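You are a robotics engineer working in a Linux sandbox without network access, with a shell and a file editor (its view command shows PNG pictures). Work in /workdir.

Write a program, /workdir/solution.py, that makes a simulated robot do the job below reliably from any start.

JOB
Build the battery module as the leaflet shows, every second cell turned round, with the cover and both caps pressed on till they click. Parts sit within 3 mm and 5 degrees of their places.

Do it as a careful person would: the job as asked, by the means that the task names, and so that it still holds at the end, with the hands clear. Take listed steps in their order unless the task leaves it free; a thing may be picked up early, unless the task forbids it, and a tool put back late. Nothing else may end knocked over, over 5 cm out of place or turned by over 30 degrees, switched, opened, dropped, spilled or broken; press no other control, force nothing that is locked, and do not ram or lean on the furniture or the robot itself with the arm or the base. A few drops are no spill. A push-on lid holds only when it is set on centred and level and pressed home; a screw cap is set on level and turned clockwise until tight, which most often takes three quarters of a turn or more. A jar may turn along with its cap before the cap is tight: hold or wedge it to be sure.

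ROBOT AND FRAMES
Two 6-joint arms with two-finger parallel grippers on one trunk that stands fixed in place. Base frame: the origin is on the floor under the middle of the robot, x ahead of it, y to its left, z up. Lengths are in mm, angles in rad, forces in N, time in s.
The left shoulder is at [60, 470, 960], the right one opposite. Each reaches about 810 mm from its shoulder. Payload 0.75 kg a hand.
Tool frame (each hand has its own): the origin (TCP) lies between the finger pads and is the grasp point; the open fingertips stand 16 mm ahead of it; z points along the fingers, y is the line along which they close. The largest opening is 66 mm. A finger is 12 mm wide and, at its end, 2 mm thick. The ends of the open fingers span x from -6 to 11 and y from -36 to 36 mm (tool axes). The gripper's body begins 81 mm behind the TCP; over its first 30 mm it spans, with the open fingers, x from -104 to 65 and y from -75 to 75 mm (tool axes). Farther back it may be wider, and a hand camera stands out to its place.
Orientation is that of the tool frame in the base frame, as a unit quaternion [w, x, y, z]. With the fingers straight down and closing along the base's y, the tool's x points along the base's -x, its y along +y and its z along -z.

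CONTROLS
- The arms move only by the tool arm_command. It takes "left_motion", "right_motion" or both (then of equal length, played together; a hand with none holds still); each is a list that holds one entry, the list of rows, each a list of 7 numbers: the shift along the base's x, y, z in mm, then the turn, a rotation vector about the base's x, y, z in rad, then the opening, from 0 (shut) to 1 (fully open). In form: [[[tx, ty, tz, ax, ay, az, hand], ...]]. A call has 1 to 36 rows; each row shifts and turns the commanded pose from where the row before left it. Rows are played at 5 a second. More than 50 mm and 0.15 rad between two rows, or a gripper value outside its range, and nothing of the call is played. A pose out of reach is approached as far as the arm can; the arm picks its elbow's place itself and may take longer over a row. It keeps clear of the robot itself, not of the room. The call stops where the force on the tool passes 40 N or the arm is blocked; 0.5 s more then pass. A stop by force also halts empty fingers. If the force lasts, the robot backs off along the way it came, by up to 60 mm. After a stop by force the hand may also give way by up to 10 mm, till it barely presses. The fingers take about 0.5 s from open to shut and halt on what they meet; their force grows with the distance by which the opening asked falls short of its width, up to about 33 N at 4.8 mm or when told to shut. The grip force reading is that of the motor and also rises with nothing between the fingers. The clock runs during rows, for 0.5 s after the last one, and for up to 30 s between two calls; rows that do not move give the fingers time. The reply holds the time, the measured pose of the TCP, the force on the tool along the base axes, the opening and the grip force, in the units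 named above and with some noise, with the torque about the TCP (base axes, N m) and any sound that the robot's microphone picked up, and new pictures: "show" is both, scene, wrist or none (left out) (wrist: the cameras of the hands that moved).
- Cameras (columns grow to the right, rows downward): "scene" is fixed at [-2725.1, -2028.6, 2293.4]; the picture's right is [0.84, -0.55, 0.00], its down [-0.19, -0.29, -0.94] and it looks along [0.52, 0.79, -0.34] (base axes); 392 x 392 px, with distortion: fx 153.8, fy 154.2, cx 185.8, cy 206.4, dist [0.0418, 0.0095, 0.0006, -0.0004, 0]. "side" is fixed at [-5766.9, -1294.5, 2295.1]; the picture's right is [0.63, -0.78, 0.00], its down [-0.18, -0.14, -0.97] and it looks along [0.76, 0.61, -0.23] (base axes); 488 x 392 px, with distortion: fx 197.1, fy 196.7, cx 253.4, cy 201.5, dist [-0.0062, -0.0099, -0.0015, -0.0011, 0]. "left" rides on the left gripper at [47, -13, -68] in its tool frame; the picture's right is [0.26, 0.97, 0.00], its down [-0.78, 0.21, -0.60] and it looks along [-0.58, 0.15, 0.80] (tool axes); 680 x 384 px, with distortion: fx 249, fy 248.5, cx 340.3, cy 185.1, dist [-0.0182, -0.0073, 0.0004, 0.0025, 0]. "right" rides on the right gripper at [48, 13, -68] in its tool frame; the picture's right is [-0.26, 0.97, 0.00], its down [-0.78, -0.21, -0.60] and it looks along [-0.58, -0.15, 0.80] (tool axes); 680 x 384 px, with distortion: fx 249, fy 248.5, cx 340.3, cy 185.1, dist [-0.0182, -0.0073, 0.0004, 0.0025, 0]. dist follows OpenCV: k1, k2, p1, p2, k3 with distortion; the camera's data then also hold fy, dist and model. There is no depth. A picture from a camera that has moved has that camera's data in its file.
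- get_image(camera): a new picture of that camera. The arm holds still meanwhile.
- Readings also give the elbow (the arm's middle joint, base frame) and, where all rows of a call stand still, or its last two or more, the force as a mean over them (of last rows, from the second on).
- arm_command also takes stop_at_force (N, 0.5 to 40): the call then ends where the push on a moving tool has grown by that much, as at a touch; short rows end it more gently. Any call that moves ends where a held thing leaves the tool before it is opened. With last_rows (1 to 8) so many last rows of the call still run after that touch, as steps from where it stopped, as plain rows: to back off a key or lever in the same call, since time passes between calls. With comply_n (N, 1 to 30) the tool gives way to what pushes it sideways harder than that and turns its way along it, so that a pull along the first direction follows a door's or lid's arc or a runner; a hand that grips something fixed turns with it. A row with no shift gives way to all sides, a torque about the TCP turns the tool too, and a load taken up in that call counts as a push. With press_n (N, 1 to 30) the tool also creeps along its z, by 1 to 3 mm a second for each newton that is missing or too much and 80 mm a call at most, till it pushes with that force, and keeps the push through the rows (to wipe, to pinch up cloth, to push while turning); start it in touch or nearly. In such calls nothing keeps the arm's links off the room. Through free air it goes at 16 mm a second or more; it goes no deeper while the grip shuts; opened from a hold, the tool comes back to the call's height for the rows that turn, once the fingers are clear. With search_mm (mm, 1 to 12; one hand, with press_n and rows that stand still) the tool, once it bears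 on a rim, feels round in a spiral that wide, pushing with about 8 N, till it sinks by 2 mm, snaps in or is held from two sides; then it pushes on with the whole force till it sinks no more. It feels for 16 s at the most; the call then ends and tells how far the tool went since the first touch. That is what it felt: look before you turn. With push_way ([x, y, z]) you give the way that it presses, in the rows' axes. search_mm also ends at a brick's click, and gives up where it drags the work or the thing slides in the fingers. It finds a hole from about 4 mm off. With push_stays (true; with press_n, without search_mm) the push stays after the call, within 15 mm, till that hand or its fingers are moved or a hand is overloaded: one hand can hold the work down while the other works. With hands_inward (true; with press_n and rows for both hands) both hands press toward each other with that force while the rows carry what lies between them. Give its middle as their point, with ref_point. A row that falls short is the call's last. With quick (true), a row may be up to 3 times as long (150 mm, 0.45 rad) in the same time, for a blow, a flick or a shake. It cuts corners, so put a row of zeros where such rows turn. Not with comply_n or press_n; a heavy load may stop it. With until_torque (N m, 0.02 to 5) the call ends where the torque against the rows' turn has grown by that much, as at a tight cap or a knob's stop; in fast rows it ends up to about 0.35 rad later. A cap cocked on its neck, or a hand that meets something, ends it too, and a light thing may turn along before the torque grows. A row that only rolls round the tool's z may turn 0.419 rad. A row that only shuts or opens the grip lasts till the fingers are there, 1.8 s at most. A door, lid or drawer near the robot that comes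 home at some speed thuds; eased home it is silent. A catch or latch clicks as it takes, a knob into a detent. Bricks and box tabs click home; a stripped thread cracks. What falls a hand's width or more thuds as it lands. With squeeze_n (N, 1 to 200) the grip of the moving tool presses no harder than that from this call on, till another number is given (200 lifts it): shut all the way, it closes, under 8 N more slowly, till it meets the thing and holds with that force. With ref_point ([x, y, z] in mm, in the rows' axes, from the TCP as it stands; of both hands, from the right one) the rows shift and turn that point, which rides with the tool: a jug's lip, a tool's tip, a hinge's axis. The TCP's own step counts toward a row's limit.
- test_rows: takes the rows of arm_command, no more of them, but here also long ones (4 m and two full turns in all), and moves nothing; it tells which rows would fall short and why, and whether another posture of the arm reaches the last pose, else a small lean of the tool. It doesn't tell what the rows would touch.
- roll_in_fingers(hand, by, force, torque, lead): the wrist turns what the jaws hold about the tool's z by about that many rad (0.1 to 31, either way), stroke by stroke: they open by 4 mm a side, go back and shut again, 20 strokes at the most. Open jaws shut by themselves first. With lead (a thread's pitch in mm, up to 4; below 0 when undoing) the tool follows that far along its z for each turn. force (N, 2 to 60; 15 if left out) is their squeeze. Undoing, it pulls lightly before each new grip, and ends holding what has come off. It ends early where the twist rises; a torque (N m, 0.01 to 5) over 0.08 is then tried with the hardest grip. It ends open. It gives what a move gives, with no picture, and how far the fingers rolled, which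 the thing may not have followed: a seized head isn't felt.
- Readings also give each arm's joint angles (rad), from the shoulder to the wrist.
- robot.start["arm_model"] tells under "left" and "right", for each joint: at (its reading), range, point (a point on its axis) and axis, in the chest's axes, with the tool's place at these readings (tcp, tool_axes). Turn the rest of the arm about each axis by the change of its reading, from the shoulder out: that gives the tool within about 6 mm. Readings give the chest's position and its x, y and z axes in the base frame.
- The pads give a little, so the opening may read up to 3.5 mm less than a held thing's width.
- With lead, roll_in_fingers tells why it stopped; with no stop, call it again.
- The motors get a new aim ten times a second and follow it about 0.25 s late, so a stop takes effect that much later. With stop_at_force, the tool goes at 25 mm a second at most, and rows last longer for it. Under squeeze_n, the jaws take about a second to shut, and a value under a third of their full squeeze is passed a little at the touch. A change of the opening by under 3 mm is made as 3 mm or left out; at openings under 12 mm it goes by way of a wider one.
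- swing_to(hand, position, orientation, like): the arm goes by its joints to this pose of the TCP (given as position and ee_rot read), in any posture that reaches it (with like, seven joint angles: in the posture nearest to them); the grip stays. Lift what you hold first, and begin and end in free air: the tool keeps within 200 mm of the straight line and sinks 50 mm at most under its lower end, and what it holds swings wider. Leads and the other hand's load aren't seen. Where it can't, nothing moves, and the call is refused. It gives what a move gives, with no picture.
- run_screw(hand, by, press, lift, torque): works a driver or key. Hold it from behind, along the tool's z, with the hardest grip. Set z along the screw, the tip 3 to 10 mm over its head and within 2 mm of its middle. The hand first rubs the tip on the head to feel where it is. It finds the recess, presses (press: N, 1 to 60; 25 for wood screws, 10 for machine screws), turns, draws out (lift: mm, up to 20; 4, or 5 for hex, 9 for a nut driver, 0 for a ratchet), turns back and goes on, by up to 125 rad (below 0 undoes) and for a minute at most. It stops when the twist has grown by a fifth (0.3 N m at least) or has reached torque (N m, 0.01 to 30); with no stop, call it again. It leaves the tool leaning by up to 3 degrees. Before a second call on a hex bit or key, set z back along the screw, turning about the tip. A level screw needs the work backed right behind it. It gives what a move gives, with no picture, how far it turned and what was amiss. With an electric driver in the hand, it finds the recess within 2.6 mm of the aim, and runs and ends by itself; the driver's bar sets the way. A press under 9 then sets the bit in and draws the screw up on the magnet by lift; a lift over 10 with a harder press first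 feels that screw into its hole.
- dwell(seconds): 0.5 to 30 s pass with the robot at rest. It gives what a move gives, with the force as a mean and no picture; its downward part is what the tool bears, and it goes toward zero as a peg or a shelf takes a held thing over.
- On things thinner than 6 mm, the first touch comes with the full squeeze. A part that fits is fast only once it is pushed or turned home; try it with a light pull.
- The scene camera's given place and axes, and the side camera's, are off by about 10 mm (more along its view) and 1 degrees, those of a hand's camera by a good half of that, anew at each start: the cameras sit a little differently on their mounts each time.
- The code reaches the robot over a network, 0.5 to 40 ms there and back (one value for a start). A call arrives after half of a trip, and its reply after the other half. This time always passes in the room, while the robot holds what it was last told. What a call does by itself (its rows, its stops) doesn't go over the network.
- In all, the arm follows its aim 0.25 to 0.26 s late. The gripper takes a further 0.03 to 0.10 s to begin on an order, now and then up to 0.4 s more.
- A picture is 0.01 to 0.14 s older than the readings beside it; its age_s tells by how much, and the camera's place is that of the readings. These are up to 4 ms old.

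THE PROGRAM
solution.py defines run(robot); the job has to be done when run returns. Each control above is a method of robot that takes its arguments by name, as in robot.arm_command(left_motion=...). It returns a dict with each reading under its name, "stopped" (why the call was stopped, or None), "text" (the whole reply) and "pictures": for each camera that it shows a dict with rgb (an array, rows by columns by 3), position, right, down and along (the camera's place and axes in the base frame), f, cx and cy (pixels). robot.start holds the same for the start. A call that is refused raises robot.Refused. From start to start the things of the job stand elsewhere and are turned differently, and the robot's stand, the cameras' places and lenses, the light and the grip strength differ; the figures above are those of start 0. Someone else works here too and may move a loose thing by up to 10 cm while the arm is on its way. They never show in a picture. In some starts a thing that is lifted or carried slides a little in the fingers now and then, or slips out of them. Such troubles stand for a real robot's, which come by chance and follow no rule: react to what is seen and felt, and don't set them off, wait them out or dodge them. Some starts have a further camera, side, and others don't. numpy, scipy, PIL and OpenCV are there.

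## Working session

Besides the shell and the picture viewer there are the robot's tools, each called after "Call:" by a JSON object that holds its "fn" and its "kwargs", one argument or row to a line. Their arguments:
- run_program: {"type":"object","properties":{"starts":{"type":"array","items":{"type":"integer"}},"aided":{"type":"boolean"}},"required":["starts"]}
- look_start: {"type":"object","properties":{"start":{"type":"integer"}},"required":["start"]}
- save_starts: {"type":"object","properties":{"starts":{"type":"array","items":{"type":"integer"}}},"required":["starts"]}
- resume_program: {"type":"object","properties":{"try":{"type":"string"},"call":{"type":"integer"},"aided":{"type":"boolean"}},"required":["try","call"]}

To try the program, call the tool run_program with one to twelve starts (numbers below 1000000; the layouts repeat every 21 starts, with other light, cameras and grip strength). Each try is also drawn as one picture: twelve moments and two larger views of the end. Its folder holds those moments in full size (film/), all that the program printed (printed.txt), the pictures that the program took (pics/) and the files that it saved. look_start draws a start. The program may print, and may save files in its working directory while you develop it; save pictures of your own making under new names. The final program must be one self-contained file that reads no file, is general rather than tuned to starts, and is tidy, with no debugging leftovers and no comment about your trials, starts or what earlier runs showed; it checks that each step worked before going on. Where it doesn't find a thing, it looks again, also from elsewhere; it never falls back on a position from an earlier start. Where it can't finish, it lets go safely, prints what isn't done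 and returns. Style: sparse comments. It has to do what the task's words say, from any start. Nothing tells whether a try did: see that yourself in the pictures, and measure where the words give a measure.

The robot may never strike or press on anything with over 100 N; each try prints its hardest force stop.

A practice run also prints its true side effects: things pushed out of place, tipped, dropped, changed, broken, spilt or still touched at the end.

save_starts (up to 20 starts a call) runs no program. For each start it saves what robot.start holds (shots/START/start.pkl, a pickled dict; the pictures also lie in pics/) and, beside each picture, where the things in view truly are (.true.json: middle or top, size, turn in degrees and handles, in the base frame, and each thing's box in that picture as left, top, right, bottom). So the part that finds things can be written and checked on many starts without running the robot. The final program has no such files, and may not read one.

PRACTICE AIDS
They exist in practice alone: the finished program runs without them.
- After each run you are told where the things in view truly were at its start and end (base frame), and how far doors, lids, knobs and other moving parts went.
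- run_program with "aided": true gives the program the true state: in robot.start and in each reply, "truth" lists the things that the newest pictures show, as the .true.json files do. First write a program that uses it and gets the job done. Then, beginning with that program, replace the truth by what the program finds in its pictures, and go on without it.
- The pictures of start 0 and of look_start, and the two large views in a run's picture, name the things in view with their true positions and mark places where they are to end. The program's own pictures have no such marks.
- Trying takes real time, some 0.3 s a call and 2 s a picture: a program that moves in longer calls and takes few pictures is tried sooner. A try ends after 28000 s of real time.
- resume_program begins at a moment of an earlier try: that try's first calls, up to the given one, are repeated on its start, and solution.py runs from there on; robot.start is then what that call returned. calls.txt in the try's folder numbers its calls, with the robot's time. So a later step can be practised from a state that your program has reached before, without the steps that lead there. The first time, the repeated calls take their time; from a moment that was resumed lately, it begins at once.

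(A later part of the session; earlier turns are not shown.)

```bash
cd /workdir; cat src/i_job.py
```

```text
# ---------------------------------------------------------------- the job

# Where the left hand surveys the table from: x, y, z, heading and tilt in degrees. The right hand mirrors it.
SURVEY = [(270, 560, 1040, 0, -15), (290, 330, 1040, -5, -20), (290, 110, 1030, -15, -10), (440, 90, 1000, -40, 0),
          (470, 250, 1010, 20, -10), (500, 480, 1020, -10, -10), (420, 330, 1020, -100, -20)]
PARKED = (310, 500, 1030, 0, 0)
SEATED = np.diag([0.8, 0.5, 0.8, 0.015, 0.03, 0.015]) ** 2
SLIPPED = np.diag([3, 0.5, 3, 0.02, 0.1, 0.02]) ** 2
IN_SEAT = (1, 1, 1.2, 0.02, 0.02, 0.02)
PECKS, ATTEMPTS = 14, 16
FORCES = (6, 12, 16, 20, 23, 26, 28, 30, 32)


class Held:
    """A part between the fingers, with its pose in the tool frame."""

    def __init__(self, kind, pose, width, firm):
        self.kind, self.shape, self.pose, self.width, self.firm = kind, SHAPES[kind], pose, width, bool(firm)
        self.weight = WEIGHT.get(kind, 0.0)


def posture(arm, x, y, z, heading, tilt):
    s = np.sign(SHOULDER[arm.side][1])
    return arm.joints(frame((x, s * y, z), tool_down(np.radians(s * heading), np.radians(tilt))))


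class Job:
    def __init__(self, robot):
        self.arms = [Arm(robot, side) for side in SHOULDER]
        self.world, self.steps = World(self.arms), leaflet_steps()
        self.misses, self.planner, self.active = [], None, self.arms[0]

    # ------------------------------------------------------------ moving and looking

    def travel(self, arm, q, look=False, without=()):
        for other in self.arms:
            if other is not arm and norm(other.tool()[:3, 3] - other.pose(posture(other, *PARKED))[:3, 3]) > 60:
                self.park(other)
        self.active = arm
        self.move(arm, q, look, without)

    def move(self, arm, q, look=False, without=()):
        legs = route(self.world, arm, arm.q, q, arm.held, arm.width, without)
        if legs is None:
            raise Trouble("no clear way")
        self.glide(arm, legs, 28 if arm.held else 42, learn=0.3, look=look)

    def glide(self, arm, legs, speed, **options):
        if not arm.glide(legs, speed, **options):
            raise Trouble(arm.reply["stopped"] or "out of reach")
        if arm.held and not arm.holds():
            raise Trouble(f"the {arm.held.kind} slipped out")

    def park(self, arm):
        self.move(arm, posture(arm, *PARKED))

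    def shift(self, arm, T, speed=12, **options):
        self.glide(arm, [straight(arm, arm.tool(), T, arm.weight())], speed, **options)

    def see(self, arm):
        view = arm.view()
        self.world.observe(arm, view)
        view.bare = self.world.map(arm, view)
        snap(view, self.world.scene(arm, view), "see")  # DBG
        return view

    def survey(self):
        views = []
        for arm in self.arms:
            arm.swing(posture(arm, *PARKED))
        for arm in self.arms:
            for spot in SURVEY:
                if arm.glide([np.linspace(arm.q, posture(arm, *spot), 20)], learn=0.3, look=True):
                    views.append((arm, arm.view()))
            arm.glide([np.linspace(arm.q, posture(arm, *PARKED), 20)], learn=0.3)
        self.world.take_stock(views)

    def look_at(self, point, distances, earlier=(), without=()):
        """Takes a picture of the point, from a side other than the earlier places of the camera."""
        options = [(cost + sum(4 * max(1 - norm(eye - e) / 130, 0) for e in earlier) + 0.7 * (arm is not self.active), arm, q)
                   for arm in self.arms for cost, q, eye in viewpoints(self.world, arm, point, distances, without)]
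        for _, arm, q in sorted(options, key=lambda o: o[0])[:8]:
            if route(self.world, arm, arm.q, q, None, arm.width) is not None:
                self.travel(arm, q)
                arm.grip(OPEN, 3, look=True)
                return self.see(arm)

    def hunt(self, kind):
        """Looks for a lacking part: round its last place, where the mat has been hidden, and then all over."""
        world, eyes = self.world, []
        odds = 1 + 8.0 * (world.mat < 1)
        if kind in world.lost:
            odds += 60 * np.exp(-(norm(world.grid - world.lost[kind]) / 110) ** 2)
        spots = frame(np.dstack([world.grid, np.full(odds.shape, TABLE + 5)]).reshape(-1, 3))
        odds *= world.table & (clearance(spots, np.zeros((1, 4)), solids(world), False).reshape(odds.shape) > 5)
        for _ in range(14):
            spot = world.grid.reshape(-1, 2)[cv2.blur(odds, (31, 31)).argmax()]
            view = self.look_at(np.r_[spot, TABLE + 10], (230, 320, 420), eyes)
            dbg("hunt", kind, spot, view is not None)  # DBG
            odds *= 1 - 0.6 * np.exp(-(norm(world.grid - spot) / 120) ** 2)
            if view:
                eyes.append(view.pose[:3, 3])
                odds[view.bare] *= 0.1
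            if kind not in world.lacking():
                return
        raise Trouble(f"no {kind} found")

    # ------------------------------------------------------------ picking

    def shunned(self, arm, thing):
        G = grasps(thing.kind)
        costs = np.zeros(len(G.cost))
        for a, T in self.misses:
            costs += 2.5 * (a is arm) * (np.abs((thing.pose @ G.pose - T) * (100, 100, 100, 1)).max((1, 2)) < 25)
        return costs

    def hover(self, arm, T):
        """A posture drawn back from this tool pose, so that the camera shows what the fingers were at."""
        for back, up in ((45, 12), (35, 22), (60, 30), (20, 25), (0, 30)):
            q = arm.joints(within_reach(arm, shifted(T @ frame((0, 0, -back)), up * UP)))
            if room(arm, q[None], hand_balls(OPEN), solids(self.world))[0] > 4 and route(self.world, arm, arm.q, q, None, arm.width):
                return q

    def fetch(self, step):
        things = [thing for thing in self.world.all(step.kind) if thing.loose]
        things = [thing for thing in things if norm((thing.pose - step.place(self.world))[:2, 3]) < 60] or things
        if not things:
            return self.hunt(step.kind)
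        self.planner = Planner(self.world, step)
        for plan in self.planner.picks(things, self.shunned)[:12]:
            arm, G = plan.arm, grasps(step.kind)
            pose, width = G.pose[plan.grasp], G.width[plan.grasp]
            T = plan.thing.pose @ planar(0, 0, 0, plan.tweak.skew) @ pose
            held, q = Held(step.kind, inv(pose), width, G.cost[plan.grasp] < SHAKY), arm.joints(T)
            if arm.overload(q, held.weight) and not retreat(self.world, arm, q, held, [plan.thing]):
                continue
            hover = self.hover(arm, T)
            if hover is not None:
                dbg("pick", step.name, arm.side, plan.thing.pose[:3, 3], "cost %.1f" % plan.cost, plan.tweak, plan.final, "tilt %.0f" % np.degrees(np.arccos(-pose[2, 2])), width, "over %.1f q2 %.2f" % (arm.overload(q, held.weight), q[2]))  # DBG
                return self.pick(plan, held, hover)
        for thing in things:
            self.look_at(apply(thing.pose, thing.shape.middle), (170, 250), without=[thing])
        raise Trouble(f"no way to pick the {step.kind}")

    def pick(self, plan, held, hover):
        arm, thing = plan.arm, plan.thing
        before, opening = thing.pose, min(held.width + 2 * plan.tweak.spare, OPEN)
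        self.travel(arm, hover)
        arm.grip(OPEN, 3, look=True)
        view = self.see(arm)
        pose = thing.pose @ planar(0, 0, 0, plan.tweak.skew)
        T = pose @ inv(held.pose)
        if thing not in self.world.things or norm((thing.pose - before)[:3, 3]) > 12:
            return dbg("moved")  # DBG
            return
        self.misses.append((arm, T))
        if thing not in view.measured:
            self.look_at(apply(thing.pose, thing.shape.middle), (170, 250), [view.pose[:3, 3]], [thing])
            raise Trouble(f"the {thing.kind} does not show clearly")
        if room(arm, arm.joints(T[None]), hand_balls(opening), solids(self.world, [thing]))[0] < 0:
            raise Trouble(f"something is in the way of the {thing.kind}")
        pad = frame(apply(T, PAD), pose[:3, :3])
        arm.grip(opening, 2)
        over = arm.joints(shifted(T, 18 * UP))
        leg = straight(arm, arm.tool(), arm.pose(over))
        if room(arm, leg, hand_balls(arm.width), solids(self.world)).min() > 3:
            self.glide(arm, [leg], 14, learn=0.3)
        else:
            self.move(arm, over)
        arm.settle(shifted(pad, 18 * UP), inv(T) @ pad, (2.5, 2.5, 3, 0.03, 0.03, 0.03), 3)
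        self.shift(arm, T, 8)
        arm.settle(pad, inv(T) @ pad, (1.5, 1.5, 1.2, 0.03, 0.03, 0.03), 5)
        dbg("at pick", arm.error(pad, inv(T) @ pad))  # DBG
        arm.grip(0, 6)
        dbg("width", arm.width, arm.error(pad, inv(T) @ pad))  # DBG
        if not max(held.width - 4.5, 0.6) < arm.width < held.width + 9:
            arm.grip(max(opening, arm.width + 8))
            raise Trouble(f"missed the {thing.kind}")
        held.pose = inv(arm.tool()) @ pose
        held.pose[1, 3] -= apply(held.pose @ inv(pose), pad[:3, 3])[1]
        self.world.remove(thing)
        arm.held = held
        if arm.overload(arm.q, held.weight) or not held.firm:
            self.draw_in(arm)
        if held.firm:
            self.shift(arm, shifted(arm.tool(), 40 * UP), 10, look=True)
            self.check_grip(arm, 1)
        self.misses.pop()

    def draw_in(self, arm):
        legs = retreat(self.world, arm, arm.q, arm.held)
        if legs is None:
            raise Trouble(f"no room to draw the {arm.held.kind} in")
        dbg("draw in", [len(l) for l in legs], "aside %.2f" % (legs[1][-1] - legs[1][0])[0], arm.q[1:3], legs[3][-1, 1:3])  # DBG
        if legs[1][0, 0] != legs[1][-1, 0] or len(legs[2]) > 3:
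            self.glide(arm, legs[:3], 14)
        self.glide(arm, legs[3:], 10, dragging=True)
        dbg("drawn", log(inv(arm.pose(legs[3][-1]) @ arm.held.pose) @ arm.tool() @ arm.held.pose), arm.force)  # DBG

    def check_grip(self, arm, firm=0.25):
        """Measures how the part sits in the fingers. Only a clearly better fit counts as a slip."""
        view, held = arm.view(), arm.held
        view.pose = arm.pose(view.q) @ arm.mount
        others, A = self.world.scene(arm, view)[:-1], adjoint(inv(frame(-PAD) @ held.pose))
        expected = inv(arm.mount) @ held.pose
        best = view.fit(held.shape, expected, A @ SEATED @ A.T * firm ** 2, others, (10, 5, 3) if firm > 0.5 else (3,))
        bar = 1.2 * best.match + 0.05 if best else 0
        for angle in (0, 0.25, -0.25, 0.5, -0.5):
            if bar < 0.92:
                start = inv(arm.mount) @ frame(PAD, turn(1, angle)) @ frame(-PAD) @ held.pose
                fit = view.fit(held.shape, start, A @ SLIPPED @ A.T, others, (24, 12, 6, 3, 3))
                if fit and fit.match > bar:
                    dbg("slip?", best and best.match, fit.match)  # DBG
                    best, bar = fit, fit.match + 0.02
        dbg("grip", best and (best.match, best.hits, log(inv(expected) @ best.pose)), arm.width)  # DBG
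        snap(view, [(held.shape, best.pose if best else expected)] + others, "grip")  # DBG
        if best is None or best.match < 0.4:
            raise Trouble(f"the {held.kind} does not show in the fingers")
        held.pose = arm.mount @ best.pose

    # ------------------------------------------------------------ placing

    def unload(self, arm, step):
        held = arm.held
        if not held.firm:
            return self.stand(arm, ON_TABLE / (20, 20, 1, 1, 1, 6))
        for plan in itertools.islice(self.planner.places(arm), 8):
            height = step.gates[0].height + 20 if plan.final else 15
            above = postures(arm, shifted(plan.goal, height * UP)[None] @ inv(held.pose))[0]
            if route(self.world, arm, arm.q, above, held, arm.width) is not None:
                dbg("place", step.name, plan.goal[:3, 3], "cost %.1f" % plan.cost, plan.lift, plan.final, "over %.1f q2 %.2f" % (arm.overload(above, held.weight), above[2]))  # DBG
                self.travel(arm, above, look=True)
                checkpoint(self, "above")  # DBG
                return self.insert(arm, step, plan) if plan.final else self.set_down(arm, plan.goal)
            if arm.overload(arm.q, held.weight):
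                return self.draw_in(arm)
        raise Trouble(f"no way to place the {held.kind}")

    def set_down(self, arm, place):
        held = arm.held
        self.check_grip(arm)
        self.shift(arm, shifted(place, 5 * UP) @ inv(held.pose), 8, learn=0.3)
        arm.settle(shifted(place, 5 * UP), held.pose, (6, 6, 3, 0.02, 0.02, 0.08), 4)
        self.stand(arm, NEARBY)

    def stand(self, arm, spread):
        """Lowers the part that is held just over the table onto it, and lets go."""
        held = arm.held
        self.shift(arm, shifted(arm.tool(), (TABLE - 2 - (arm.tool() @ held.pose)[2, 3]) * UP), 4)
        T = arm.tool() @ held.pose
        dbg("set down", log(T))  # DBG
        self.release(arm, 8)
        self.world.add(Thing(held.kind, planar(*T[:2, 3], TABLE, np.arctan2(T[1, 0], T[0, 0])), spread))
        self.shift(arm, shifted(arm.tool(), 35 * UP))

    def release(self, arm, spare):
        arm.grip(arm.held.width + 2 * spare, 4)
        arm.held = None

    def loosen(self):
        """Allows for the module having given a little."""
        self.world.renew(self.world.all("case")[0])
        for step in self.steps:
            step.thing = step.thing and self.world.renew(step.thing)

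    def expect(self, step, pose):
        self.world.remove(step.thing)
        step.thing = None
        self.loosen()
        step.thing = self.world.add(Thing(step.kind, pose, IN_SEAT, loose=False))

    def pass_gate(self, arm, goal, gate):
        """Pecks at the likeliest spot that is left till the part sinks in, and tells where that was."""
        held, spots = arm.held, np.stack(np.mgrid[-4:4.1:0.5, -4:4.1:0.5], -1).reshape(-1, 2)
        height, play = gate.height, np.array([gate.x, gate.y])
        chance = 1 / (1 + norm(spots) ** 2 / 4) ** 2
        fits = np.exp(-(((spots[:, None] - spots) / play) ** 2).sum(2) / 1.5)
        size = held.shape.high - held.shape.low
        tolerance = np.r_[0.55 * play, 1.5, 0.017, 0.017, 0.8 * play.min() / size[:2].max() if held.shape.turns else 0.3]
        for peck in range(PECKS):
            aim = goal @ frame(np.r_[spots[(fits @ chance).argmax()], 0])
            self.shift(arm, shifted(aim, (height + 4) * UP) @ inv(held.pose), 8)
            ok = arm.settle(shifted(aim, (height + 3) * UP), held.pose, tolerance, 6)
            before = arm.error(goal, held.pose)
            arm.dip(before[2] - height + 7)
            after = arm.error(goal, held.pose)
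            dbg("gate", height, log(inv(goal) @ aim)[:2], ok, before, after, arm.force)  # DBG
            if after[2] < height - gate.drop:
                return aim
            chance *= 1 - 0.85 * fits[norm(spots - (2 * before + after)[:2] / 3).argmin()]
            self.shift(arm, shifted(arm.tool(), (height + 4 - after[2]) * UP), 4, look=True)
            self.check_grip(arm)
        raise Trouble(f"the {held.kind} does not go in")

    def insert(self, arm, step, plan):
        held, own = arm.held, inv(step.seat(self.world)) @ plan.goal
        self.check_grip(arm)
        self.see(arm)
        goal = step.seat(self.world) @ own
        for gate in step.gates:
            if gate.height > plan.lift:
                goal = self.pass_gate(arm, goal, gate)
        if step.kind in CLICKING:
            goal = shifted(goal, max(arm.error(goal, held.pose)[2], 0) * UP)
        elif arm.error(goal, held.pose)[2] > plan.lift + 1:
            self.shift(arm, shifted(goal, plan.lift * UP) @ inv(held.pose), 6)
        dbg("end", arm.error(goal, held.pose), arm.force)  # DBG
        self.release(arm, 3)
        self.expect(step, goal @ frame(R=inv(own)[:3, :3] @ turn(2, np.arctan2(own[1, 0], own[0, 0]))))
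        T = arm.tool()
        self.shift(arm, shifted(T, 25 * UP))
        hover = self.hover(arm, T)
        if hover is not None:
            self.move(arm, hover)
            arm.grip(OPEN, 3, look=True)
            self.see(arm)
        dbg("placed", step.thing.seen, step.offset(self.world), true(step))  # DBG

    # ------------------------------------------------------------ pressing and checking

    def press(self, step, forces):
        """Presses straight down on a part's top, harder and harder till it clicks; tells how proud it stands then."""
        seat = step.seat(self.world)
        goal = frame(np.r_[(seat if step.kind in SMALL else step.thing.pose)[:2, 3], seat[2, 3] + TOPS[step.kind]])
        proud = max(step.offset(self.world)[2], 0)
        for arm, T, tip in pokes(self.world, goal[:3, 3], [step.thing], self.active)[:8]:
            above = arm.joints(shifted(T, (proud + 20) * UP))
            if route(self.world, arm, arm.q, above, None, arm.width) is not None:
                break
        else:
            raise Trouble(f"no way to press the {step.kind}")
        self.travel(arm, above)
        arm.grip(0, 3)
        held = inv(T) @ goal
        self.shift(arm, shifted(T, (proud + 7) * UP), 8)
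        arm.settle(shifted(goal, (proud + 6) * UP), held, (1.2, 1.2, 2.5, 0.04, 0.04, 0.1), 6)
        for _ in range(3):
            height = arm.error(goal, held)[2]
            arm.dip(min(height + 4, 14))
            if height < 10:
                break
        q, snaps, touch = arm.q, arm.snaps, arm.error(goal, held)
        dbg("touch", arm.side, np.degrees(np.arccos(-T[2, 2])), touch)  # DBG
        for force in forces:
            pressed = arm.lean(q, tip, force)
            now = arm.error(goal, held)
            dbg("lean", force, now[:3], arm.force, arm.felt(tip)[0])  # DBG
            home = arm.snaps > snaps if step.kind in CLICKING else now[2] < 1.5
            if home or not pressed or norm((now - touch)[:2]) > 6:
                break
        step.clicked |= arm.snaps > snaps
        arm.lean(q, tip, 0)
        self.expect(step, shifted(seat, (not home) * max(now[2], 0) * UP))
        self.shift(arm, shifted(arm.tool(), 25 * UP))
        return home

    def inspect(self, step):
        """Looks at a part in the module, from several sides if need be, and tells whether it is in its place."""
        eyes = []
        while True:
            distance, angle, _ = step.offset(self.world)
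            if step.thing.seen and step.thing.favour >= 0 and distance < 2.7 and angle < 0.07:
                return True
            if len(eyes) == 2:
                return False
            view = self.look_at(apply(step.thing.pose, TOPS[step.kind] * UP), (120, 160), eyes, [step.thing])
            eyes.append(view.pose[:3, 3] if view else np.zeros(3))
            dbg("inspect", step.thing.seen, step.offset(self.world), true(step))  # DBG

    def finish(self, step):
        if step.kind in CLICKING + ("link",) and not step.pressed:
            step.pressed = any(self.press(step, FORCES) for _ in range(3))
            if not step.pressed:
                raise Stuck(f"the {step.kind} does not go home")
        step.done = self.inspect(step)
        if not step.done:
            raise Stuck(f"the {step.kind} is not in its place")

    def recover(self):
        for arm in self.arms:
            if arm.held and not arm.holds():
                self.world.lost[arm.held.kind] = (arm.tool() @ arm.held.pose)[:2, 3]
                arm.held = None

    def achieve(self, step):
        for _ in range(ATTEMPTS):
            checkpoint(self, step.name)  # DBG
            carrier = next((arm for arm in self.arms if arm.held), None)
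            try:
                if carrier:
                    self.unload(carrier, step)
                elif not self.world.all("case"):
                    self.hunt("case")
                elif step.thing is None:
                    self.fetch(step)
                else:
                    self.finish(step)
                    return
            except Trouble as trouble:
                dbg("TROUBLE", str(trouble)[:100])  # DBG
                self.recover()
        raise Stuck(step.name)
```

```bash
cd /workdir; cat src/g_plan.py src/h_steps.py
```

```text
# ---------------------------------------------------------------- planning

Grasp = namedtuple("Grasp", "pose width cost")
Tweak = namedtuple("Tweak", "lift skew spare rise", defaults=[30])
Plan = namedtuple("Plan", "cost arm thing grasp tweak goal lift final")
# Jaws that close askew turn a part into line, which brings far parts within reach.
PICKS = [Tweak(0, 0, 8)] + [Tweak(0, s * skew, 26) for skew in (0.15, 0.3, 0.45, 0.6) for s in (1, -1)]
ROBOT_BODY = (frame(), np.array([[(-300, 205), (-700, 700), (500, 800)]], float))
PAD = np.array([3.5, 0, 10])
WEIGHT = {"cell": 5.3}
SHAKY = 7.0  # a grasp that costs this much only serves to bring a part nearer


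def finger_points():
    points = []
    for z in (16, 13, 10, 6, 2, -3, -8, -14, -20, -27, -34, -42, -52, -62):
        back, front, outer = -0.8 + 0.366 * (z - 16), 8.9 - 0.2 * (z - 16), min(2.3 - 0.43 * (z - 16), 28)
        for x in np.linspace(back, front if z > -45 else 30, 3 if z > -10 else 5):
            points += [(x, 0.1 * (16 - z), z), (x, outer, z)]
        points += [(x, outer / 2, z) for x in (back, front) if z < 4]
    return np.array(points)


FINGER_POINTS = finger_points()
BODY_BALLS = np.array([(x, y, -80, 22) for x in (-12, 12) for y in (-55, -28, 0, 28, 55)]
                      + [(0, 0, z, 42) for z in (-115, -150, -185, -215)] + [(47, y, -74, 21) for y in (-13, 13)]
                      + [(x, y, -104, 26) for x in (-50, -82) for y in (-8, 8)], float)

FOREARM_BALLS = np.array([(0, 0, -z, 36) for z in (40, 85, 130, 175)], float)


def hand_balls(width, held=None):
    """Balls (x, y, z, radius) that cover the hand and what it holds, in the tool frame."""
    points = [(FINGER_POINTS + (0, width / 2, 0)) * (1, s, 1) for s in (1, -1)]
    if held:
        points.append(apply(held.pose, part_balls(held.kind)[:, :3]))
    points = np.vstack(points)
    return np.vstack([np.c_[points, np.zeros(len(points))], BODY_BALLS])


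@lru_cache(None)
def part_balls(kind):
    return np.vstack([list(itertools.product(*(np.linspace(a, b, int((b - a) / 22) + 2) for a, b in extent), [0]))
                      for extent in SHAPES[kind].boxes])


def solids(world, without=()):
    return [(t.pose, t.shape.boxes) for t in world.things if t not in without] + world.boards + [ROBOT_BODY]


def clearance(poses, balls, obstacles, table=True):
    """The least gap, 30 at most, that the balls have at each of these poses."""
    P = np.float32(apply(poses, balls[:, :3]))
    radii = np.broadcast_to(np.float32(balls[:, 3]), P.shape[:2])
    gaps = np.minimum(P[..., 2] - TABLE - radii, 30) if table else np.full(P.shape[:2], 30.0)
    for pose, boxes in obstacles:
        Q = apply(np.float32(inv(pose)), P)
        low, high = boxes[..., 0].min(0), boxes[..., 1].max(0)
        near = (np.abs(Q - (low + high) / 2) - (high - low) / 2).max(-1) < radii + 30
        d = np.abs(Q[near][:, None] - boxes.mean(2)) - np.ptp(boxes, axis=2) / 2
        d = norm(np.maximum(d, 0)) + np.minimum(d.max(-1), 0)
        gaps[near] = np.minimum(gaps[near], d.min(1, initial=99) - radii[near])
    return gaps.min(1)


def room(arm, q, balls, obstacles, table=True):
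    return np.minimum(clearance(arm.pose(q), balls, obstacles, table), clearance(arm.forearm(q), FOREARM_BALLS, obstacles))


@lru_cache(None)
def grasps(kind):
    """Tool poses in the part's frame, with the width gripped and a cost."""
    across, along = (0, np.pi), (np.pi / 2, -np.pi / 2)
    round_about = np.arange(12) * np.pi / 6
    cap = [(round_about, 24, 0, 10, 0)]
    families = {"cell": [(across, 28, 0, 83, 0), ([0], 28, -12, 83, 1.2), ([np.pi], 28, 12, 83, 1.2),
                         (round_about, 6.4, POST, 100, SHAKY), (round_about, 6.4, -POST, 100, SHAKY)],
                "separator": [(across, 3, 0, 81, 0)], "link": [(across, 18.2, 0, 5, 0), (along, 16.2, 0, 8, 0.2)],
                "cover": [(along, 14, 0, 37, 0), (across, 56, 0, 37, 0.5)], "red cap": cap, "black cap": cap}[kind]
    found = []
    for headings, width, x, tip, cost in families:
        for heading, tilt, flip in itertools.product(headings, np.radians(range(0, 80, 5)), (0, np.pi)):
            R = tool_down(heading, tilt) @ turn(2, flip)
            p = (x, 0, 0) - R @ PAD
            p[2] = tip - (FINGER_POINTS[:6] * (1, 0, 1) @ R[2]).min()
            found.append((frame(p, R), width, cost + (tilt / 0.8) ** 2))
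    return Grasp(*map(np.array, zip(*found)))


def strain(q):
    """A cost for postures near the joints' limits; endless beyond them."""
    _, shoulder, elbow, roll, pitch, spin = np.moveaxis(q, -1, 0)
    soft = np.maximum([12 * (shoulder - 1.12), 4 * (1.1 - elbow), 8 * (0.8 - elbow), 3 * (0.55 - pitch),
                       4 * (pitch - 1.85), np.abs(spin) - 2.6], 0).sum(0)
    return np.where(slack(q) > 0.02, soft + 0.1 * roll ** 2, np.inf)


def crowding(gap, least):
    return np.where(gap > least, 0.15 * np.maximum(6 - gap, 0), np.inf)


def grasp_costs(arm, kind, G, pose, obstacles, tweaks, least, wanted=True):
    """The cost of each wanted grasp of a part at this pose, and the tweak that gives it."""
    costs, chosen = np.full(len(G.cost), np.inf), np.zeros(len(G.cost), int)
    for k, tweak in enumerate(tweaks):
        raised = shifted(pose, tweak.lift * UP)
        turned = raised @ planar(0, 0, 0, tweak.skew)
        overlap = max(-clearance(turned[None], part_balls(kind), obstacles, False)[0], 0) if tweak.skew else 0
        if overlap > 22:
            continue
        T = turned @ G.pose
        q = arm.joints(T)
        reach = np.maximum(strain(q), strain(arm.joints(shifted(T, (tweak.rise - tweak.lift) * UP))))
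        reach += 0.02 * tweak.lift + 5 * abs(tweak.skew) + 0.3 * overlap + 0.6 * arm.overload(q, WEIGHT.get(kind, 0))
        for width in np.unique(G.width):
            todo = np.flatnonzero(wanted & (reach < costs) & (G.width == width))
            if len(todo):
                balls = hand_balls(min(width + 2 * tweak.spare, OPEN))
                own = clearance(T[todo], balls, [(raised, SHAPES[kind].boxes)], False) + 3 * (not tweak.skew)
                cost = reach[todo] + crowding(np.minimum(room(arm, q[todo], balls, obstacles), own), least)
                better = cost < costs[todo]
                costs[todo[better]], chosen[todo[better]] = cost[better], k
    return costs, chosen


def staging_places(world, kind, obstacles):
    """Upright poses on the bare mat, well clear of its edges and of other things."""
    free = cv2.distanceTransform(np.uint8(world.table & (world.mat >= 1)), cv2.DIST_L2, 5) * MAP_STEP
    radius, turns = norm(SHAPES[kind].high[:2]), SHAPES[kind].turns
    spots = world.grid[::5, ::5][free[::5, ::5] > radius + 12]
    gaps = clearance(frame(np.c_[spots, np.full(len(spots), TABLE + 5)]), np.array([(0, 0, 0, radius)]), obstacles, False)
    yaws = np.arange(0, 2 * np.pi / turns - 0.01, np.pi / 8) if turns else np.arange(12) * np.pi / 6
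    return np.array([planar(x, y, TABLE, yaw) for x, y in spots[gaps > 14] for yaw in yaws]).reshape(-1, 4, 4)


class Planner:
    """Ways to bring a part to a step's place, straight or by way of the table."""

    def __init__(self, world, step):
        self.world, self.step, self.kind = world, step, step.kind
        self.placing = {arm: self.finals(arm, grasps(self.kind)) for arm in world.arms}

    def finals(self, arm, G):
        """For each grasp, the cost of the best goal, that goal, and the lift at which to let go."""
        goals, tweaks = self.step.goals(self.world), [Tweak(lift, 0, 2.5, self.step.gates[0].height + 10) for lift in self.step.lifts]
        obstacles = solids(self.world, [self.step.thing])
        tried = [grasp_costs(arm, self.kind, G, goal, obstacles, tweaks, 0.8, G.cost < SHAKY) for goal, _ in goals]
        costs = np.array([own + extra for (own, _), (_, extra) in zip(tried, goals)])
        return costs.min(0), [(goals[k][0], tweaks[tried[k][1][i]].lift) for i, k in enumerate(costs.argmin(0))]

    def picks(self, things, shunned):
        """Plans that begin with a pick, best first."""
        G, found, picking = grasps(self.kind), [], {}
        for arm, thing in itertools.product(self.world.arms, things):
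            cost, tweak = grasp_costs(arm, self.kind, G, thing.pose, solids(self.world, [thing]), PICKS, 2)
            picking[arm, thing] = cost + G.cost + shunned(arm, thing), tweak
            total, ends = picking[arm, thing][0] + self.placing[arm][0], self.placing[arm][1]
            found += [Plan(total[i], arm, thing, i, PICKS[tweak[i]], *ends[i], True)
                      for i in np.argsort(total)[:6] if np.isfinite(total[i])]
        if min([plan.cost for plan in found], default=np.inf) > 4:
            for (arm, thing), (cost, tweak) in picking.items():
                found += [Plan(total, arm, thing, i, PICKS[tweak[i]], place, 0, False)
                          for total, i, place in self.detours(arm, G, cost, thing.pose, solids(self.world, [thing]))]
        return sorted(found, key=lambda plan: plan.cost)

    def places(self, arm):
        """Plans for the part that the arm holds, best first."""
        G = Grasp(inv(arm.held.pose)[None], np.array([arm.held.width]), np.zeros(1))
        (cost,), (end,) = self.finals(arm, G)
        if np.isfinite(cost):
            yield Plan(cost, arm, None, 0, None, *end, True)
        found = self.detours(arm, G, G.cost, arm.tool(), solids(self.world))
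        for total, _, place in sorted(found, key=lambda f: f[0]):
            yield Plan(total, arm, None, 0, None, place, 0, False)

    def detours(self, arm, first, costs, start, obstacles):
        """Places on the table that one of the first grasps reaches and from which the goal can be reached."""
        if self.kind == "separator" or np.isinf(costs).all():
            return []
        G, found, places = grasps(self.kind), [], staging_places(self.world, self.kind, obstacles)

        def leg(arm, G, own):
            best = np.argsort(own)[:30]
            q = arm.joints(places[:, None] @ G.pose[best])
            return (strain(q) + 0.6 * arm.overload(q, WEIGHT.get(self.kind, 0)) + own[best]).min(1)

        onward = np.min([leg(a, G, G.cost + self.placing[a][0]) for a in self.world.arms], 0)
        again = leg(arm, G, G.cost) + 15
        rough = leg(arm, first, costs) + np.minimum(onward, again) + 0.002 * norm(places[:, :2, 3] - start[:2, 3])
        for _ in range(12):
            if rough.min(initial=np.inf) == np.inf:
                break
            k = rough.argmin()
            rough[norm(places[:, :2, 3] - places[k, :2, 3]) < 30] += 0.7
            rough[k] = np.inf
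            down = costs + grasp_costs(arm, self.kind, first, places[k], obstacles, [Tweak(0, 0, 4)], 3, costs < costs.min() + 3)[0]
            then = min((G.cost + self.placing[a][0] + grasp_costs(a, self.kind, G, places[k], obstacles, PICKS[:1], 4,
                                                                  np.isfinite(self.placing[a][0]))[0]).min() for a in self.world.arms)
            if np.isfinite(down.min() + min(then, again[k])):
                found.append((down.min() + min(then, again[k]) + 3, down.argmin(), places[k]))
        return found


def pokes(world, point, without, favourite):
    """Arms and tool poses that put the shut fingertips on a point, with the hand in line with the arm; best first."""
    found, obstacles = [], solids(world, without)
    for arm in world.arms:
        d = point - arm.base()[:3, 3]
        for side, tilt, flip in itertools.product((0, 0.2, -0.2), np.radians(range(10, 65, 5)), (0, 1)):
            R = tool_down(np.arctan2(d[1], d[0]) + side, tilt) @ turn(2, flip * np.pi)
            tip = FINGER[1, 1 - flip] * (1, 0, 1)
            T = frame(point - R @ tip, R)
            q = arm.joints(np.array([T, shifted(T, 25 * UP)]))
            cost = strain(q).max() + (tilt / 0.8) ** 2 + 4 * abs(side) + 0.5 * flip + 0.5 * (arm is not favourite)
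            if np.isfinite(cost):
                found.append((cost + crowding(room(arm, q[:1], hand_balls(0), obstacles)[0], 1.5), arm, T, tip))
    return [f[1:] for f in sorted(found, key=lambda f: f[0]) if np.isfinite(f[0])]


def within_reach(arm, T):
    """The pose, drawn in toward the shoulder where it is too far."""
    d = apply(T, (0, 0, -HAND)) - arm.base()[:3, 3]
    level = norm(d[..., :2])
    excess = np.maximum(level - np.sqrt(np.maximum(598 ** 2 - d[..., 2] ** 2, 1)), 0)
    return shifted(T, -d * (1, 1, 0) * (excess / level)[..., None])


def postures(arm, poses):
    """The nearest that the arm gets to these poses."""
    q = arm.joints(within_reach(arm, poses))
    q[:, 4] = np.minimum(q[:, 4], HIGH[4])
    return q


def straight(arm, A, B, weight=0.0, step=6.0):
    """Postures along a line. Where the shoulder is too weak to rise, the elbow makes up the height."""
    d, offsets = log(inv(A) @ B), arm.errors[6:12]
    count = int(max(norm(d[:3]) / step, norm(d[3:]) / 0.04)) + 1
    path = postures(arm, np.array([A @ exp(d * s) for s in np.linspace(0, 1, count + 1)]))
    for before, q in zip(path, path[1:]):
        if q[1] < before[1] and arm.overload(before, weight):
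            q[:] = with_shoulder(q + offsets, before[1] + offsets[1]) - offsets
    return path


def crossings(arm, a, b):
    """Ways from one posture to another: level ones first, round either way, then straight in the joints."""
    A, B, shoulder = arm.pose(a), arm.pose(b), arm.base()[:3, 3]
    s = np.linspace(0, 1, 41)
    ends = np.array([apply(T, (0, 0, -HAND)) - shoulder for T in (A, B)])
    r, azimuth, z = (np.interp(s, (0, 1), v) for v in (norm(ends[:, :2]), np.arctan2(ends[:, 1], ends[:, 0]), ends[:, 2]))
    D = B[:3, :3] @ A[:3, :3].T
    yaw = np.arctan2(D[1, 0] - D[0, 1], D[0, 0] + D[1, 1])
    for swing, inward in itertools.product((yaw, yaw - np.copysign(2 * np.pi, yaw)), (0, 70)):
        wrist = shoulder + np.c_[(r - inward * np.sin(np.pi * s))[:, None] * np.c_[np.cos(azimuth), np.sin(azimuth)], z]
        lean = rotvec(turn(2, -swing) @ D)
        R = turn(2, swing * s) @ Rotation.from_rotvec(lean * s[:, None]).as_matrix() @ A[:3, :3]
        yield postures(arm, frame(wrist + HAND * R[:, :, 2], R))
    yield np.linspace(a, b, 41)


def route(world, arm, start, goal, held, width, without=()):
    """Legs of joint angles that lead clear of everything: up, across and down. None if there are none."""
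    A, B, weight = arm.pose(start), arm.pose(goal), held.weight if held else 0.0
    balls, obstacles = hand_balls(width, held), solids(world, without)
    ends = room(arm, np.array([start, goal]), balls, obstacles)
    drop = max(T[2, 3] - (apply(T, balls[:, :3])[:, 2] - balls[:, 3]).min() for T in (A, B))
    fallback = None

    def sound(path):
        change = np.diff(path, axis=0)
        return (slack(path).min() > min(slack(start), slack(goal), 0) - 0.03 and np.abs(change).max() < 0.45
                and np.minimum(change[:, 1], 0) @ (arm.overload(path[1:], weight) > 0) > -0.004)

    low, high = [0, 50, 90], [135, 160, 190, 230, 280]
    for height in TABLE + drop + np.array(low + high if norm((A - B)[:2, 3]) < 120 else high + low[::-1]):
        up = straight(arm, A, shifted(A, max(height - A[2, 3], 0) * UP), weight, 12)
        down = straight(arm, shifted(B, max(height - B[2, 3], 0) * UP), B, 0, 12)
        if any(not sound(leg) or room(arm, leg, balls, obstacles).min() < min(end, 6) - 2
               for leg, end in zip((up, down), ends)):
            continue
        for across in filter(sound, crossings(arm, up[-1], down[0])):
            T = arm.pose(across)
            travelled = np.minimum(norm(T[:, :3, 3] - T[0, :3, 3]), norm(T[:, :3, 3] - T[-1, :3, 3]))
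            if (room(arm, across, balls, obstacles) > np.minimum(8 + 0.3 * travelled, 24)).all():
                if not held or (T[:, 2, :3] @ A[2, :3]).min() > min(B[2, :3] @ A[2, :3], 0.94) - 0.01:
                    return up, across, down
                fallback = fallback or (up, across, down)
    return fallback


def retreat(world, arm, start, held, without=()):
    """Legs that draw a heavy part in along the table till the shoulder can lift it, after a step aside if need be."""
    A, balls, obstacles = arm.pose(start), hand_balls(held.width, held), solids(world, without)
    height = apply(A @ held.pose, part_balls(held.kind)[:, :3])[:, 2].min() - TABLE
    least = min(room(arm, start[None], balls, obstacles, False)[0], 8) - 2
    asides = itertools.product((15, 125), (0.05, 0.1, 0.16, 0.23, 0.3, 0.4, 0.55) * held.firm, (1, -1))
    for lift, angle, side in [(0, 0, 0), *asides]:
        up = straight(arm, A, shifted(A, max(lift - height, 0) * UP), held.weight)
        aside = np.linspace(up[-1], up[-1] + side * angle * np.eye(6)[0], 30)
        B = arm.pose(aside[-1])
        C = shifted(B, (3 - height - (B - A)[2, 3]) * UP)
        outward = apply(C, (0, 0, -HAND))[:2] - arm.base()[:2, 3]
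        pull = straight(arm, C, shifted(C, np.r_[-260 * outward / norm(outward), 0]))
        pull = pull[:max((arm.overload(pull, held.weight + 0.4) == 0).argmax() + 1, 2 if held.firm else 9)]
        legs = up, aside, straight(arm, B, C), pull
        path = np.vstack(legs)
        if (room(arm, path, balls, obstacles, False).min() > least and slack(path).min() > -0.03
                and world.on_table(arm.pose(pull)[:, :2, 3])):
            return legs


def viewpoints(world, arm, point, distances, without=()):
    """Postures, with their costs, from which the camera sees the point between the open fingers."""
    R = np.array([tool_down(heading, tilt) @ turn(2, flip) for heading in np.arange(16) * np.pi / 8
                  for tilt in np.radians([0, 15, 30, 45]) for flip in (0, np.pi)])
    T = np.concatenate([frame(point - R @ apply(arm.mount, (0, -0.08 * d, d)), R) for d in distances])
    q, rays = arm.joints(T), apply(T, arm.mount[:3, 3]) - point
    cost = strain(q) + 3 * (1 - rays[:, 2] / norm(rays)) + norm(rays) / 150 + 0.4 * np.abs(q - arm.q).max(1)
    keep = np.flatnonzero(np.isfinite(cost) & (rays[:, 2] > 0.5 * norm(rays)))
    keep = keep[room(arm, q[keep], hand_balls(OPEN), solids(world)) > 18]
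    sight = point + np.linspace(0.12, 0.8, 16)[:, None, None] * rays[keep]
    gaps = clearance(frame(sight.reshape(-1, 3)), np.zeros((1, 4)), solids(world, without), False)
    cost[keep] += 0.2 * np.maximum(10 - gaps.reshape(16, -1).min(0), 0)
    return [(cost[i], q[i], point + rays[i]) for i in keep]
# ---------------------------------------------------------------- the leaflet's steps

FLOOR, RIB, WASHER, COVER, HOLE = 5.0, 25.0, 104.0, 92.2, 27.0
# A narrow on a part's way down: its height over the seat, the play along x and y, and the drop that shows it is passed.
Gate = namedtuple("Gate", "height x y drop", defaults=[3.5])
GATES = {"cell": [Gate(95, 3.0, 1.6), Gate(56, 2.6, 1.6), Gate(18, 2.6, 1.5)],
         "separator": [Gate(76.5, 3.0, 1.2), Gate(36, 2.8, 2.0)], "link": [Gate(12, 1.6, 1.6)],
         "cover": [Gate(8.2, 1.0, 2.0, 2.8)], "red cap": [Gate(6, 1.2, 1.2, 2.3)], "black cap": [Gate(6, 1.2, 1.2, 2.3)]}
CLICKING = ("cover", "red cap", "black cap")
TOPS = {"cell": 95.0, "separator": 93.2, "link": 16.0, "cover": 51.0, "red cap": 22.0, "black cap": 22.0}


class Step:
    """A part's place in the case's frame, and how far above it the fingers may let go.

    A part that sits on others follows them where they are a little off.
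    """

    def __init__(self, name, kind, x, y, z, yaw, lifts=(0,), leans=(0,), on=()):
        self.name, self.kind, self.pose, self.lifts, self.leans, self.on = name, kind, planar(x, y, z, yaw), lifts, leans, on
        self.gates, self.thing = GATES[kind], None
        self.clicked = self.pressed = self.done = False

    def place(self, world):
        return world.all("case")[0].pose @ self.pose

    def seat(self, world):
        place, shift = self.place(world), np.zeros(3)
        for step in self.on:
            point = np.r_[self.pose[0, 3], step.pose[1, 3] if len(self.on) > 1 else self.pose[1, 3], self.pose[2, 3]]
            shift += apply(step.thing.pose @ inv(step.pose), point) - apply(place @ inv(self.pose), point)
        return shifted(place, np.clip(shift / max(len(self.on), 1), -2.5, 2.5) * (1, 1, 0))

    def goals(self, world):
        """The poses that would do, with a cost for those that lean."""
        turns = SHAPES[self.kind].turns or 12
        return [(self.seat(world) @ frame(R=turn(2, k * 2 * np.pi / turns) @ turn(0, a) @ turn(1, b)), 12 * (abs(a) + abs(b)))
                for k in range(turns) for a in self.leans for b in self.leans]

    def offset(self, world):
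        """How far the part is from its place, in mm and rad, and how far it stands proud of it."""
        T = inv(self.place(world)) @ self.thing.pose
        yaw, turns = np.arctan2(T[1, 0], T[0, 0]), self.thing.shape.turns
        T = T @ planar(0, 0, 0, (wrap(yaw * turns) / turns if turns else 0) - yaw)
        shift = apply(T, self.thing.shape.middle) - self.thing.shape.middle
        return norm(shift), norm(rotvec(T[:3, :3])), shift[2]


def leaflet_steps():
    slot = {k: (2.5 - k) * PITCH for k in (1, 2, 3, 4)}
    cells = {k: Step(f"cell {k}", "cell", 0, slot[k], FLOOR, 0 if k % 2 else np.pi, (0, 4, 8, 11, 14)) for k in (1, 3, 2, 4)}
    separators = [Step(f"separator {k}", "separator", 0, (2 - k) * PITCH, RIB, 0, (0, 4, 8, 14, 20)) for k in (1, 2, 3)]
    links = [Step(f"link {k}-{k + 1}", "link", POST if k % 2 else -POST, (2 - k) * PITCH, WASHER, np.pi / 2,
                  (0, 3, 5, 7), (0, -0.14, 0.14), (cells[k], cells[k + 1])) for k in (1, 3, 2)]
    cover = Step("cover", "cover", 0, 0, COVER, 0)
    caps = [Step(kind, kind, -POST, slot[k], COVER + HOLE, 0, on=(cover,)) for kind, k in (("black cap", 1), ("red cap", 4))]
    return [*cells.values(), *separators, *links, cover, *caps]
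```

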